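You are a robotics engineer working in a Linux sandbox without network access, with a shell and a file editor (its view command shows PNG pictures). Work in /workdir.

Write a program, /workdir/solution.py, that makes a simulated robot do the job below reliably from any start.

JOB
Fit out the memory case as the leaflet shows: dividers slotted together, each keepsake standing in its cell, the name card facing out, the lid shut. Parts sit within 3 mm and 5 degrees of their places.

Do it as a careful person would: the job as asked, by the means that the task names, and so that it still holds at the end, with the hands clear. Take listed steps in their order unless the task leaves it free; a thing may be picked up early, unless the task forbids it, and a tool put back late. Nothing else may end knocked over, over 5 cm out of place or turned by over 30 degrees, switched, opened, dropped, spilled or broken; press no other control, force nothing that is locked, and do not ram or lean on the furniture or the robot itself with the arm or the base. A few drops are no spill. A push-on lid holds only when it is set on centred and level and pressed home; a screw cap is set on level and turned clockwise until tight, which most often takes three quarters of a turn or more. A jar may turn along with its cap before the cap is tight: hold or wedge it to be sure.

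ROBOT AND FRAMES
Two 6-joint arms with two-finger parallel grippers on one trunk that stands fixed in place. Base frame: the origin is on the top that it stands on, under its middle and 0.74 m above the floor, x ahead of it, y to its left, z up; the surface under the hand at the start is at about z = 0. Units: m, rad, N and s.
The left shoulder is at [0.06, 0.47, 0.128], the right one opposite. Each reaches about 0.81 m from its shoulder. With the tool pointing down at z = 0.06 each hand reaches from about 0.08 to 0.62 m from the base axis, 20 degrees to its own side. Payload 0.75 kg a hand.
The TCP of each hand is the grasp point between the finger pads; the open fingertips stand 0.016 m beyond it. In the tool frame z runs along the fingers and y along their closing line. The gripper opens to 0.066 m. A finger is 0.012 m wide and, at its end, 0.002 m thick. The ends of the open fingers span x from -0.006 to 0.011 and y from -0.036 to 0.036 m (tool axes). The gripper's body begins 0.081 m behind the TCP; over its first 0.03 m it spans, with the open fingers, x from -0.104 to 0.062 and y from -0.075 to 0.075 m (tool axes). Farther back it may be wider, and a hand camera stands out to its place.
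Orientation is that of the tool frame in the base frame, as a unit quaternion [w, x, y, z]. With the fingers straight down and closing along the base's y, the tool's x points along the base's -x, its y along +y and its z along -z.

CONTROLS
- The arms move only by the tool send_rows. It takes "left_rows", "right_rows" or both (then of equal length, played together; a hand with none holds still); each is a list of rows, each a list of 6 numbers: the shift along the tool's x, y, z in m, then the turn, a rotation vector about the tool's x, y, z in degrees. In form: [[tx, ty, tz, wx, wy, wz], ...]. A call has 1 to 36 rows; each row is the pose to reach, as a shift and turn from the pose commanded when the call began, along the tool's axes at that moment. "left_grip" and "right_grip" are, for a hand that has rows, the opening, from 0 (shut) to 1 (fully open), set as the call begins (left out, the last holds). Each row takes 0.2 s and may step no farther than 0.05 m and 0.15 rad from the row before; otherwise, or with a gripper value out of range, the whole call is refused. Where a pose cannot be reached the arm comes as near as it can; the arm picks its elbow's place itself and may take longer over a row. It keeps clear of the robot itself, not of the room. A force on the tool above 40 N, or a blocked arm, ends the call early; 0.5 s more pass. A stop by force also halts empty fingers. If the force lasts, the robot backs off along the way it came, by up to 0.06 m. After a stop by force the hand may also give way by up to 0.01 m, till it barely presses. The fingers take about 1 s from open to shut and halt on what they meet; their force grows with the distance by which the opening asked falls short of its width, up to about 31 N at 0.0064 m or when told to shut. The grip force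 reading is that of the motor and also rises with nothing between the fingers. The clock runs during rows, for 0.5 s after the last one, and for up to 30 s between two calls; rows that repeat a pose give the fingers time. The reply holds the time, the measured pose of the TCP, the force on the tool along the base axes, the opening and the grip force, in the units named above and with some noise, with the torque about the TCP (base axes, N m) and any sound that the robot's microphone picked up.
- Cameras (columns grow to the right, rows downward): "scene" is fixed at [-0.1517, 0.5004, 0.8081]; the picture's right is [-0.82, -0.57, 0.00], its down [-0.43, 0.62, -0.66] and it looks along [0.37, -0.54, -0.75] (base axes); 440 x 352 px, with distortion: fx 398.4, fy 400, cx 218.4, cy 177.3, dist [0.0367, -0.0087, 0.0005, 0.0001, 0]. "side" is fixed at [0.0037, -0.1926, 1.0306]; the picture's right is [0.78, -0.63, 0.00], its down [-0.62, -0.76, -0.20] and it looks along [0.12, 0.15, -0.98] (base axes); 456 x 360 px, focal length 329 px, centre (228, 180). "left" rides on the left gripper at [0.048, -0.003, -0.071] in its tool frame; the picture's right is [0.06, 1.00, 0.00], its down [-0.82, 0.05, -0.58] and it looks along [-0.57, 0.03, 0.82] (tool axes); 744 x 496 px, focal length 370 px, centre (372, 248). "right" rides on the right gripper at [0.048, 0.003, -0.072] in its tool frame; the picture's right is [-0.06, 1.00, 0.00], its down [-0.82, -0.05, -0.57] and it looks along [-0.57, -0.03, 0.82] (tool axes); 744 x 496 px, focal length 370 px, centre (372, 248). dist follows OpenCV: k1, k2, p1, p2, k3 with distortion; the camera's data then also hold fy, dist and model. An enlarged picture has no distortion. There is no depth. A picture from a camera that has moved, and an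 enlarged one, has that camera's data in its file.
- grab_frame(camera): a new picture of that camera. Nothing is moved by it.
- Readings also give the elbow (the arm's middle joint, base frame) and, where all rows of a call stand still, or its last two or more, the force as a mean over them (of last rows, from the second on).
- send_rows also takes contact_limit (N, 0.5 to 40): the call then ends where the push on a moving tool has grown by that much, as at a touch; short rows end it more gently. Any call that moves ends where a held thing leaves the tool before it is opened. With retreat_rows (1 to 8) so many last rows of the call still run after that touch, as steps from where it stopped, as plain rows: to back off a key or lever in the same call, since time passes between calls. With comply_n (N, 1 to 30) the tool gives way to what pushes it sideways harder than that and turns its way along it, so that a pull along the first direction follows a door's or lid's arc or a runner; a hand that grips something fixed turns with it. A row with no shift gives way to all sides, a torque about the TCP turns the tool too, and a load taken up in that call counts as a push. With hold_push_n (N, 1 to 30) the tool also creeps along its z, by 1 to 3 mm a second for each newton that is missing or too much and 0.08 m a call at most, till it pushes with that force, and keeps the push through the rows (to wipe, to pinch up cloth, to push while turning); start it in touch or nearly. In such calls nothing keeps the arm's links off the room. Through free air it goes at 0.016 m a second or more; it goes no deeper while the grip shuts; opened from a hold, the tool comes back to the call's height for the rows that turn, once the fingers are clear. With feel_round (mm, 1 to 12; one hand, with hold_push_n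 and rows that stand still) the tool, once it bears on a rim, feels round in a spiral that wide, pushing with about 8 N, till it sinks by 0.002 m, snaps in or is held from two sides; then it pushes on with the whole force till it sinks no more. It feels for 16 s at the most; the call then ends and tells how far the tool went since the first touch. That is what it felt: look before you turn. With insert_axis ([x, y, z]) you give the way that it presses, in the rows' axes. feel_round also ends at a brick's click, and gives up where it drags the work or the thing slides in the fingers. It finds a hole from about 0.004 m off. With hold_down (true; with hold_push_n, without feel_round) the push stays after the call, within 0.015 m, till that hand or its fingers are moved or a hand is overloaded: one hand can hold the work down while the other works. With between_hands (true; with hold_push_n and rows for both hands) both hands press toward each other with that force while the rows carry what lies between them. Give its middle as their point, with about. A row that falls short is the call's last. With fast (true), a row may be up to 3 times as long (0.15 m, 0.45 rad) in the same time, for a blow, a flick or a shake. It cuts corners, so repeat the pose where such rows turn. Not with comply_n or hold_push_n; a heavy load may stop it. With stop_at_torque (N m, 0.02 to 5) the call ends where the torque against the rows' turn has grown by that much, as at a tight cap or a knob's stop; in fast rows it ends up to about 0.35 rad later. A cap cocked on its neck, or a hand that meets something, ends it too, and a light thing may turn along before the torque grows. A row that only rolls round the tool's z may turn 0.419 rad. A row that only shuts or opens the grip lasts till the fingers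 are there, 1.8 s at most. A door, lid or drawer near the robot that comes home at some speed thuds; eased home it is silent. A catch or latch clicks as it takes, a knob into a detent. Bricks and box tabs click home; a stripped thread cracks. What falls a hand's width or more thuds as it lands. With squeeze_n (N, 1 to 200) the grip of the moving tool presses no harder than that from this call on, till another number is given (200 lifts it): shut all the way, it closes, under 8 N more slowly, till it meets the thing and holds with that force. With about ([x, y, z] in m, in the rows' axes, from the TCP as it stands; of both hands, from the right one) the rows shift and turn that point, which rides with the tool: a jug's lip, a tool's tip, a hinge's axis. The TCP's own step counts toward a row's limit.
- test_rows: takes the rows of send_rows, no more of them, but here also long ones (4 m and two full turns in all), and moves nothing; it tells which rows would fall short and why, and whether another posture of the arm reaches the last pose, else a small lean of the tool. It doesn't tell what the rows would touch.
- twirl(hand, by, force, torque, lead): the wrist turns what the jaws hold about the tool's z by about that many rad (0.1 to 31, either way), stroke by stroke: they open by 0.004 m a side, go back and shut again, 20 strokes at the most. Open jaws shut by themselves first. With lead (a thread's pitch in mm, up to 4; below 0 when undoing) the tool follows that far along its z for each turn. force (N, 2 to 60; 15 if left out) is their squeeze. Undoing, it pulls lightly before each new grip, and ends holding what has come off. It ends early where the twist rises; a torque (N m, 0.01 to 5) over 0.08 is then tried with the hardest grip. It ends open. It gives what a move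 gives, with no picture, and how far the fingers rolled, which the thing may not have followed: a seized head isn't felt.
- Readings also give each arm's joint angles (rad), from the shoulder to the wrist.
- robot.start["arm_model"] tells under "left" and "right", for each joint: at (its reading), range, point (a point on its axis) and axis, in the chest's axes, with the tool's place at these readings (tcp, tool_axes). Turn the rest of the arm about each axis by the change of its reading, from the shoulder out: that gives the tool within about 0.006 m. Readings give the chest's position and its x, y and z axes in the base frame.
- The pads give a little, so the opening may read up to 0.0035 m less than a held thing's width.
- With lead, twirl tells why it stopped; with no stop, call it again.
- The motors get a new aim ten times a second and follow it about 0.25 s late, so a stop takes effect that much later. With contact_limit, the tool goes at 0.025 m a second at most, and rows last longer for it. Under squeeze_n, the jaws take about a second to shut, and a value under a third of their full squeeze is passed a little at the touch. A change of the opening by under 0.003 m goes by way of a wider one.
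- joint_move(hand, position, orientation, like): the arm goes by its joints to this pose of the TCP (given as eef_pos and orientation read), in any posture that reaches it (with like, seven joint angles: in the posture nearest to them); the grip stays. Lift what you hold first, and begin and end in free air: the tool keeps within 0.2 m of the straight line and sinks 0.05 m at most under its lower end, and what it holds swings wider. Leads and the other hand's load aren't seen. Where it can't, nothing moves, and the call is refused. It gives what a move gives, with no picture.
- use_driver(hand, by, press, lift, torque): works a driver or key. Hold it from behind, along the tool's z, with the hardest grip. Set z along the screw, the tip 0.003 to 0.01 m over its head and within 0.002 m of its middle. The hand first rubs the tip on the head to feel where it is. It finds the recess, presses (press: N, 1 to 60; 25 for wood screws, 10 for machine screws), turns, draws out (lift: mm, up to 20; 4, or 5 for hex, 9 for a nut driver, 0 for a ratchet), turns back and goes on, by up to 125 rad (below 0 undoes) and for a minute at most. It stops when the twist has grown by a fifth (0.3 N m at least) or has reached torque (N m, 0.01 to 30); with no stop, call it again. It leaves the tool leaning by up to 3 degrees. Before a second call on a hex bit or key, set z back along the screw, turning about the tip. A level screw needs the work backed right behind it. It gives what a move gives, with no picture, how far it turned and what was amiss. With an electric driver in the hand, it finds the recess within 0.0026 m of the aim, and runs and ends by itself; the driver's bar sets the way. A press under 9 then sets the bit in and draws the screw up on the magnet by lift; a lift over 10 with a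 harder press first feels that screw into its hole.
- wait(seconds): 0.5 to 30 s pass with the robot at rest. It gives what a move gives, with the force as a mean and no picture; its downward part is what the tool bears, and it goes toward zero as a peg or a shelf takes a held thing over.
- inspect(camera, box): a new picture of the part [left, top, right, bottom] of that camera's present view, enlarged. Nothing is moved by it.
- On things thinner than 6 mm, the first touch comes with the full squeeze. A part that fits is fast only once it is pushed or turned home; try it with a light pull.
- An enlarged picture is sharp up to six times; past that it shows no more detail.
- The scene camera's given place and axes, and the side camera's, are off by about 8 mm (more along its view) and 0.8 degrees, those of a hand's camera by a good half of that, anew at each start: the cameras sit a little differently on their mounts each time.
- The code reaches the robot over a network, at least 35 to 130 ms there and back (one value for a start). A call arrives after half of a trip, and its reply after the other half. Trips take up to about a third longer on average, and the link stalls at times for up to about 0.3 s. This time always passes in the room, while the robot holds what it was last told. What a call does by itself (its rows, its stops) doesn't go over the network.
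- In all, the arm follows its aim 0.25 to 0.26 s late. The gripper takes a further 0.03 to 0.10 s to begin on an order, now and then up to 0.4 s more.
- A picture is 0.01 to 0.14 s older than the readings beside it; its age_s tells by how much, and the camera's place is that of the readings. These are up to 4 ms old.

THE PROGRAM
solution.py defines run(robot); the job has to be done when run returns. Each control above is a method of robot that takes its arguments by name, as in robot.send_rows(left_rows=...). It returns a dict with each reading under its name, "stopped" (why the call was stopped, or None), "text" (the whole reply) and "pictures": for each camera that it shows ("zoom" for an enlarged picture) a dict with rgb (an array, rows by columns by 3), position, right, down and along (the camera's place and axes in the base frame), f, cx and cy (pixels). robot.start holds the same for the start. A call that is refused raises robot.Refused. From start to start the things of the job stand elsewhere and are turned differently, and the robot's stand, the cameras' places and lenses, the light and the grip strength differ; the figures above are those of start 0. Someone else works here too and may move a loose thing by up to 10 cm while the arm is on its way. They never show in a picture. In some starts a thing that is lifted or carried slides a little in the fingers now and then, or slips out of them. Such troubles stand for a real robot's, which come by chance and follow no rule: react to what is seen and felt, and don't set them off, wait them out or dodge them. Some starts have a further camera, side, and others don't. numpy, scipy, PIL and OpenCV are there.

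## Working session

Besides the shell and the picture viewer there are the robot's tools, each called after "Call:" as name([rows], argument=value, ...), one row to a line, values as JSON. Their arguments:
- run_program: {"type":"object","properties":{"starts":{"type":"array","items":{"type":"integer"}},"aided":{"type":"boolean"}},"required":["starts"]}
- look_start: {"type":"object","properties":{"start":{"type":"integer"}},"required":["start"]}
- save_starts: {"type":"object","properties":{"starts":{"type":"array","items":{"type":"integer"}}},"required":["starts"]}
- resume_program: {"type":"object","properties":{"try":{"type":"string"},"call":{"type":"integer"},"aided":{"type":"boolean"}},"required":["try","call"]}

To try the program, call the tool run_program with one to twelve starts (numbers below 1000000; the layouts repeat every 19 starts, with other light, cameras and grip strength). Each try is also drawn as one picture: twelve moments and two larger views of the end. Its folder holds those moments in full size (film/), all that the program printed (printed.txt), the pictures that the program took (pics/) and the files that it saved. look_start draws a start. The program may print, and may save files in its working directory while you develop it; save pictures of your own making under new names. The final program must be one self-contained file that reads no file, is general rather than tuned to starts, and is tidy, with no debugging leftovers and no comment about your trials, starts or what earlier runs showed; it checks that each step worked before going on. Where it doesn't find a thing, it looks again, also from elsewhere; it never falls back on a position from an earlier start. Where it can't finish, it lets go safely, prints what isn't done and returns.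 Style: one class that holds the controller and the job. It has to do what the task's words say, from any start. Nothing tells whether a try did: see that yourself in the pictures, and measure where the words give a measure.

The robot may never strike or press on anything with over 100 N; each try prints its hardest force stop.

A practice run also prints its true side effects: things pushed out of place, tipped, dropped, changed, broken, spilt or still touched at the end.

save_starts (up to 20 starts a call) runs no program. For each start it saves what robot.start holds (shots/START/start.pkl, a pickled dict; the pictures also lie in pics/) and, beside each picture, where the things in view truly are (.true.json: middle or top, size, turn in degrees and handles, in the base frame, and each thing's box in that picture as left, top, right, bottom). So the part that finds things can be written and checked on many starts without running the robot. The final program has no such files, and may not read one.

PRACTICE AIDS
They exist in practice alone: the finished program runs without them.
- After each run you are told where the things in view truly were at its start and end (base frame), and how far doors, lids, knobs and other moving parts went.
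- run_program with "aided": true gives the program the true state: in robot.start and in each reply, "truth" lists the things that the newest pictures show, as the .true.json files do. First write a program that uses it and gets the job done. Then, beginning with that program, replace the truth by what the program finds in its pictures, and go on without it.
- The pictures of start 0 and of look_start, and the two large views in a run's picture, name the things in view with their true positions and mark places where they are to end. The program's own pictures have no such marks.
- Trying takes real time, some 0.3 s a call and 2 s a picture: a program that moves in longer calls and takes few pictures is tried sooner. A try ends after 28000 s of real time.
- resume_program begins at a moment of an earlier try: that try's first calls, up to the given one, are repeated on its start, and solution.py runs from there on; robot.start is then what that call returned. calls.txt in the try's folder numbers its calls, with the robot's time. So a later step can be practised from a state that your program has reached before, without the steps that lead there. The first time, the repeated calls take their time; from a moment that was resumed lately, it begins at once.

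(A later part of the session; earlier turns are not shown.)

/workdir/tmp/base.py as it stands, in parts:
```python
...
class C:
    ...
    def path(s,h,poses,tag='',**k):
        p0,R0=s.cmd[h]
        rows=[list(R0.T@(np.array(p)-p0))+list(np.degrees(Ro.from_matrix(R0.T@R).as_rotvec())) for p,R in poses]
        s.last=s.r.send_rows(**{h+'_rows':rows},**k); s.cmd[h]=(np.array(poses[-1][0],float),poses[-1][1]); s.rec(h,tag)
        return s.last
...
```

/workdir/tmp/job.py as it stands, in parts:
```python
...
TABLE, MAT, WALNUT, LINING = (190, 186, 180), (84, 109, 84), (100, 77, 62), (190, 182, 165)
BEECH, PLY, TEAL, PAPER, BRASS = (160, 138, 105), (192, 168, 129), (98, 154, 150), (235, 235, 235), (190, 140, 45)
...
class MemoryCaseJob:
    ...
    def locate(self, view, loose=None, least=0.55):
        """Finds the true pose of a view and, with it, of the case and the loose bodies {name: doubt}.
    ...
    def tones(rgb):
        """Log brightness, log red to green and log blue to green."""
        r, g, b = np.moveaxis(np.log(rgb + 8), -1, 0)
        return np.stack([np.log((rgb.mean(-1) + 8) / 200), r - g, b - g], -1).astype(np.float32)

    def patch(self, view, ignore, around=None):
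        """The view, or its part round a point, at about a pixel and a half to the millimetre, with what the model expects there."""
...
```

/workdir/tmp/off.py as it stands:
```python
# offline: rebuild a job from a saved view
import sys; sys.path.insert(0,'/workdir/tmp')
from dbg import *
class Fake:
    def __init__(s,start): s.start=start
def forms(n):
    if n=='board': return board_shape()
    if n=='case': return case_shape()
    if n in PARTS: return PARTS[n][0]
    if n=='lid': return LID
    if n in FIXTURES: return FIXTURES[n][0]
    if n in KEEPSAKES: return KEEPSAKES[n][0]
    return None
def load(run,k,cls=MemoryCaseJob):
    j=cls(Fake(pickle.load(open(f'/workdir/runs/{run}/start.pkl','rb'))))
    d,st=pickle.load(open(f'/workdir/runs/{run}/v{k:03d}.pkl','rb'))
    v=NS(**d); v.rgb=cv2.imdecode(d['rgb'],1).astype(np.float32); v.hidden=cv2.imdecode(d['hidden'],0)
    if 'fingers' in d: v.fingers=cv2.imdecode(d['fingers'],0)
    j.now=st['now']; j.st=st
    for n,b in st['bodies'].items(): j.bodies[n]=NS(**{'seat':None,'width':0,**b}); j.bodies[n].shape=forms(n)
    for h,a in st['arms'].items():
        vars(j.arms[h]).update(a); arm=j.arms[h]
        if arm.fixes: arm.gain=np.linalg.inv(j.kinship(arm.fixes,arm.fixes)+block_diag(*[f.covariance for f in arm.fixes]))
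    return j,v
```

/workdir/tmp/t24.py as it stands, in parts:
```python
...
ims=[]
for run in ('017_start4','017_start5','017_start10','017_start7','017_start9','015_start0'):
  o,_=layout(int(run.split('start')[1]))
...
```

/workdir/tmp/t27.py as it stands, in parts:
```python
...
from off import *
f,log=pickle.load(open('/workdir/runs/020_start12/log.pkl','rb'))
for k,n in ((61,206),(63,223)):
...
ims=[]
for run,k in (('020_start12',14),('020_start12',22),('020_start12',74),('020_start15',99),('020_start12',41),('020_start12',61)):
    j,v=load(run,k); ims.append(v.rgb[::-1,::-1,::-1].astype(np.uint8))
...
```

View /workdir/tmp/m.jpg

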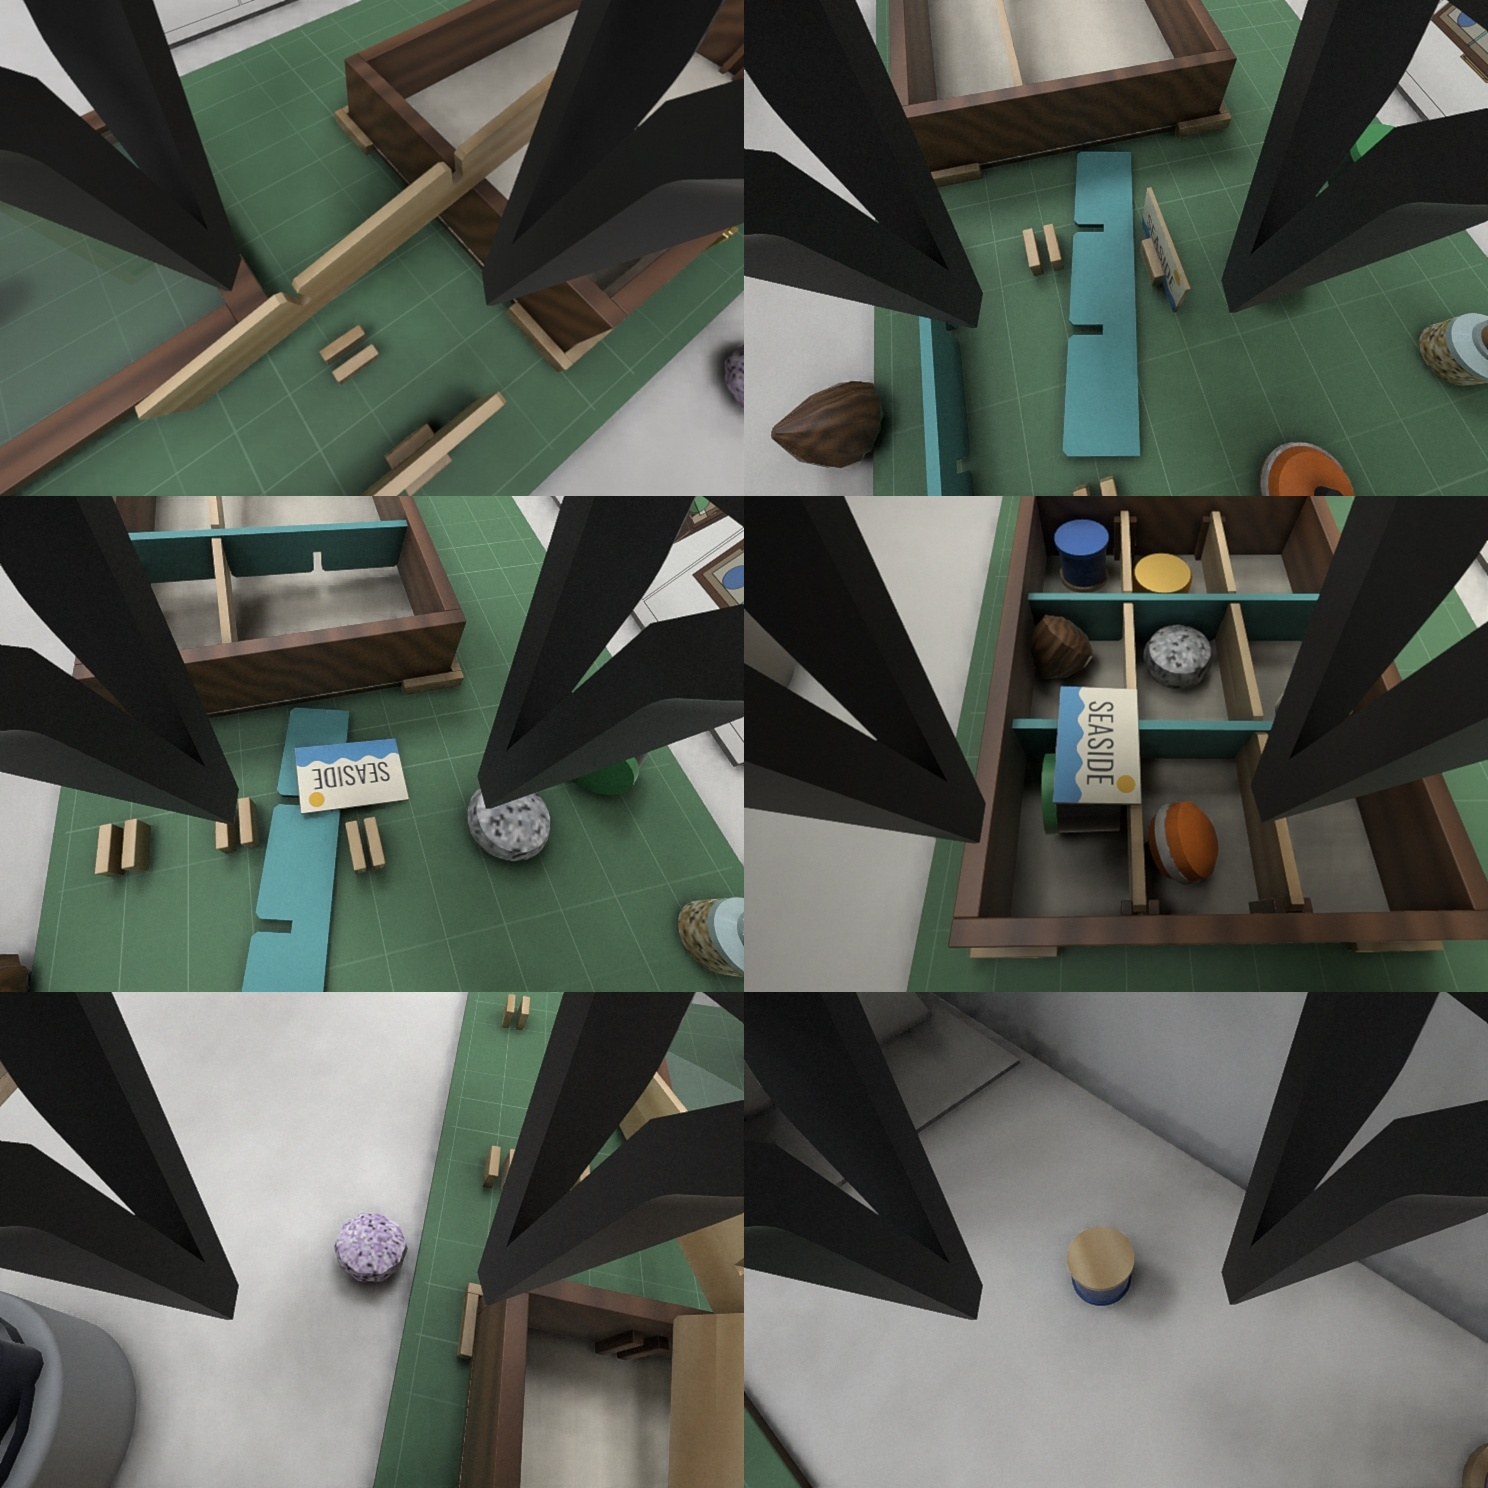

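```bash
cd /workdir && export OMP_NUM_THREADS=1 OPENBLAS_NUM_THREADS=1 && cat > tmp/t28.py <<'E'
import sys; sys.path.insert(0,'/workdir/tmp')
from off import *
import collections
acc=collections.defaultdict(list)
for run in ('017_start4','017_start5','017_start7','017_start8','017_start9','017_start10','019_start13','019_start14','020_start12','020_start15'):
    for k in (3,4,7,8,9,10):
        j,v=load(run,k); j.locate(v)
        if k<7: j.arms[v.camera].tint=load(run,7)[0].arms[v.camera].tint
        p=j.patch(v,[]); 
        for n,c in (('ply',PLY),('teal',TEAL),('walnut',WALNUT),('beech',BEECH),('paper',PAPER)):
            for s,f in (('top',1),('side',.5)):
                m=(np.abs(p.expected-j.tones(np.array(c)*f)).max(2)<.03)&(p.depth>0)&(p.depth<.45)
                m=cv2.erode(m.astype(np.uint8),np.ones((3,3)))>0
                if m.sum()>20: acc[n,s].append(p.tones[m][::max(m.sum()//200,1)])
for k,a in acc.items():
    a=np.vstack(a); print(k,len(a),np.percentile(a,[16,50,84],axis=0).T.round(2).tolist())
def box(run,k,x0,y0,x1,y1,name):
    j,v=load(run,k); p=j.patch(v,[]); t=p.tones[::-1,::-1][int(y0*.7):int(y1*.7),int(x0*.7):int(x1*.7)].reshape(-1,4)
    print(name,np.percentile(t,[16,50,84],axis=0).T.round(2).tolist())
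box('020_start12',22,335,345,385,440,'teal flat'); box('020_start12',74,303,268,400,296,'card text'); box('020_start12',74,305,251,390,256,'wave')
box('020_start15',99,343,200,388,275,'card text'); box('020_start15',99,317,200,328,300,'wave'); box('020_start12',61,335,245,380,280,'reel bottom'); box('020_start12',41,700,340,740,480,'ply face')
box('020_start15',99,400,68,440,88,'compass bottom'); box('020_start15',99,320,312,370,330,'tub side')
E
python3 tmp/t28.py
```

```text
('ply', 'top') 6406 [[-0.07, 0.03, 0.1], [0.09, 0.11, 0.13], [-0.25, -0.21, -0.2], [-2.13, -1.9, -1.71]]
('ply', 'side') 7105 [[-1.08, -0.91, -0.78], [0.02, 0.08, 0.13], [-0.4, -0.35, -0.32], [-3.02, -2.46, -2.01]]
('walnut', 'top') 12637 [[-0.83, -0.63, -0.43], [0.18, 0.23, 0.27], [-0.23, -0.16, -0.09], [-3.83, -3.32, -2.62]]
('walnut', 'side') 12380 [[-1.58, -1.27, -1.01], [0.14, 0.22, 0.27], [-0.37, -0.26, -0.2], [-3.41, -3.06, -2.49]]
('beech', 'top') 13336 [[-0.77, -0.53, -0.26], [0.12, 0.14, 0.16], [-0.27, -0.22, -0.18], [-2.53, -2.14, -1.79]]
('beech', 'side') 3456 [[-1.48, -1.24, -1.02], [-0.01, 0.07, 0.11], [-0.43, -0.36, -0.32], [-2.61, -2.18, -1.86]]
('teal', 'top') 7484 [[-0.29, -0.22, -0.14], [-0.43, -0.4, -0.38], [-0.0, 0.0, 0.01], [-2.27, -2.04, -1.87]]
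('teal', 'side') 7725 [[-1.41, -1.18, -1.04], [-0.49, -0.43, -0.38], [-0.12, -0.08, -0.04], [-2.92, -2.23, -1.84]]
('paper', 'side') 4534 [[-0.79, -0.49, -0.21], [-0.0, 0.03, 0.09], [-0.19, -0.15, -0.04], [-3.12, -2.58, -2.09]]
teal flat [[-0.4, -0.34, -0.3], [-0.43, -0.43, -0.42], [-0.0, 0.0, 0.01], [-4.3, -4.25, -4.19]]
card text [[-0.21, 0.17, 0.23], [0.05, 0.05, 0.06], [-0.09, -0.08, -0.06], [-4.03, -2.2, -1.67]]
wave [[-0.22, -0.21, -0.17], [-0.41, -0.4, -0.38], [0.23, 0.24, 0.24], [-4.12, -4.04, -3.33]]
card text [[-0.36, 0.01, 0.14], [0.04, 0.05, 0.05], [-0.09, -0.08, -0.06], [-4.39, -2.37, -1.69]]
wave [[-0.47, -0.33, -0.22], [-0.37, -0.36, -0.35], [0.21, 0.22, 0.23], [-4.39, -4.32, -4.08]]
reel bottom [[-0.35, -0.31, -0.27], [0.15, 0.17, 0.18], [-0.28, -0.25, -0.24], [-4.27, -4.19, -4.06]]
ply face [[-0.57, -0.5, -0.44], [0.19, 0.21, 0.22], [-0.32, -0.31, -0.29], [-4.24, -4.17, -4.07]]
compass bottom [[-0.2, -0.15, -0.1], [0.21, 0.21, 0.21], [-0.6, -0.59, -0.59], [-4.45, -4.4, -4.35]]
tub side [[-2.29, -2.17, -2.09], [0.06, 0.09, 0.12], [-0.12, -0.07, -0.03], [-3.47, -3.27, -3.16]]
```

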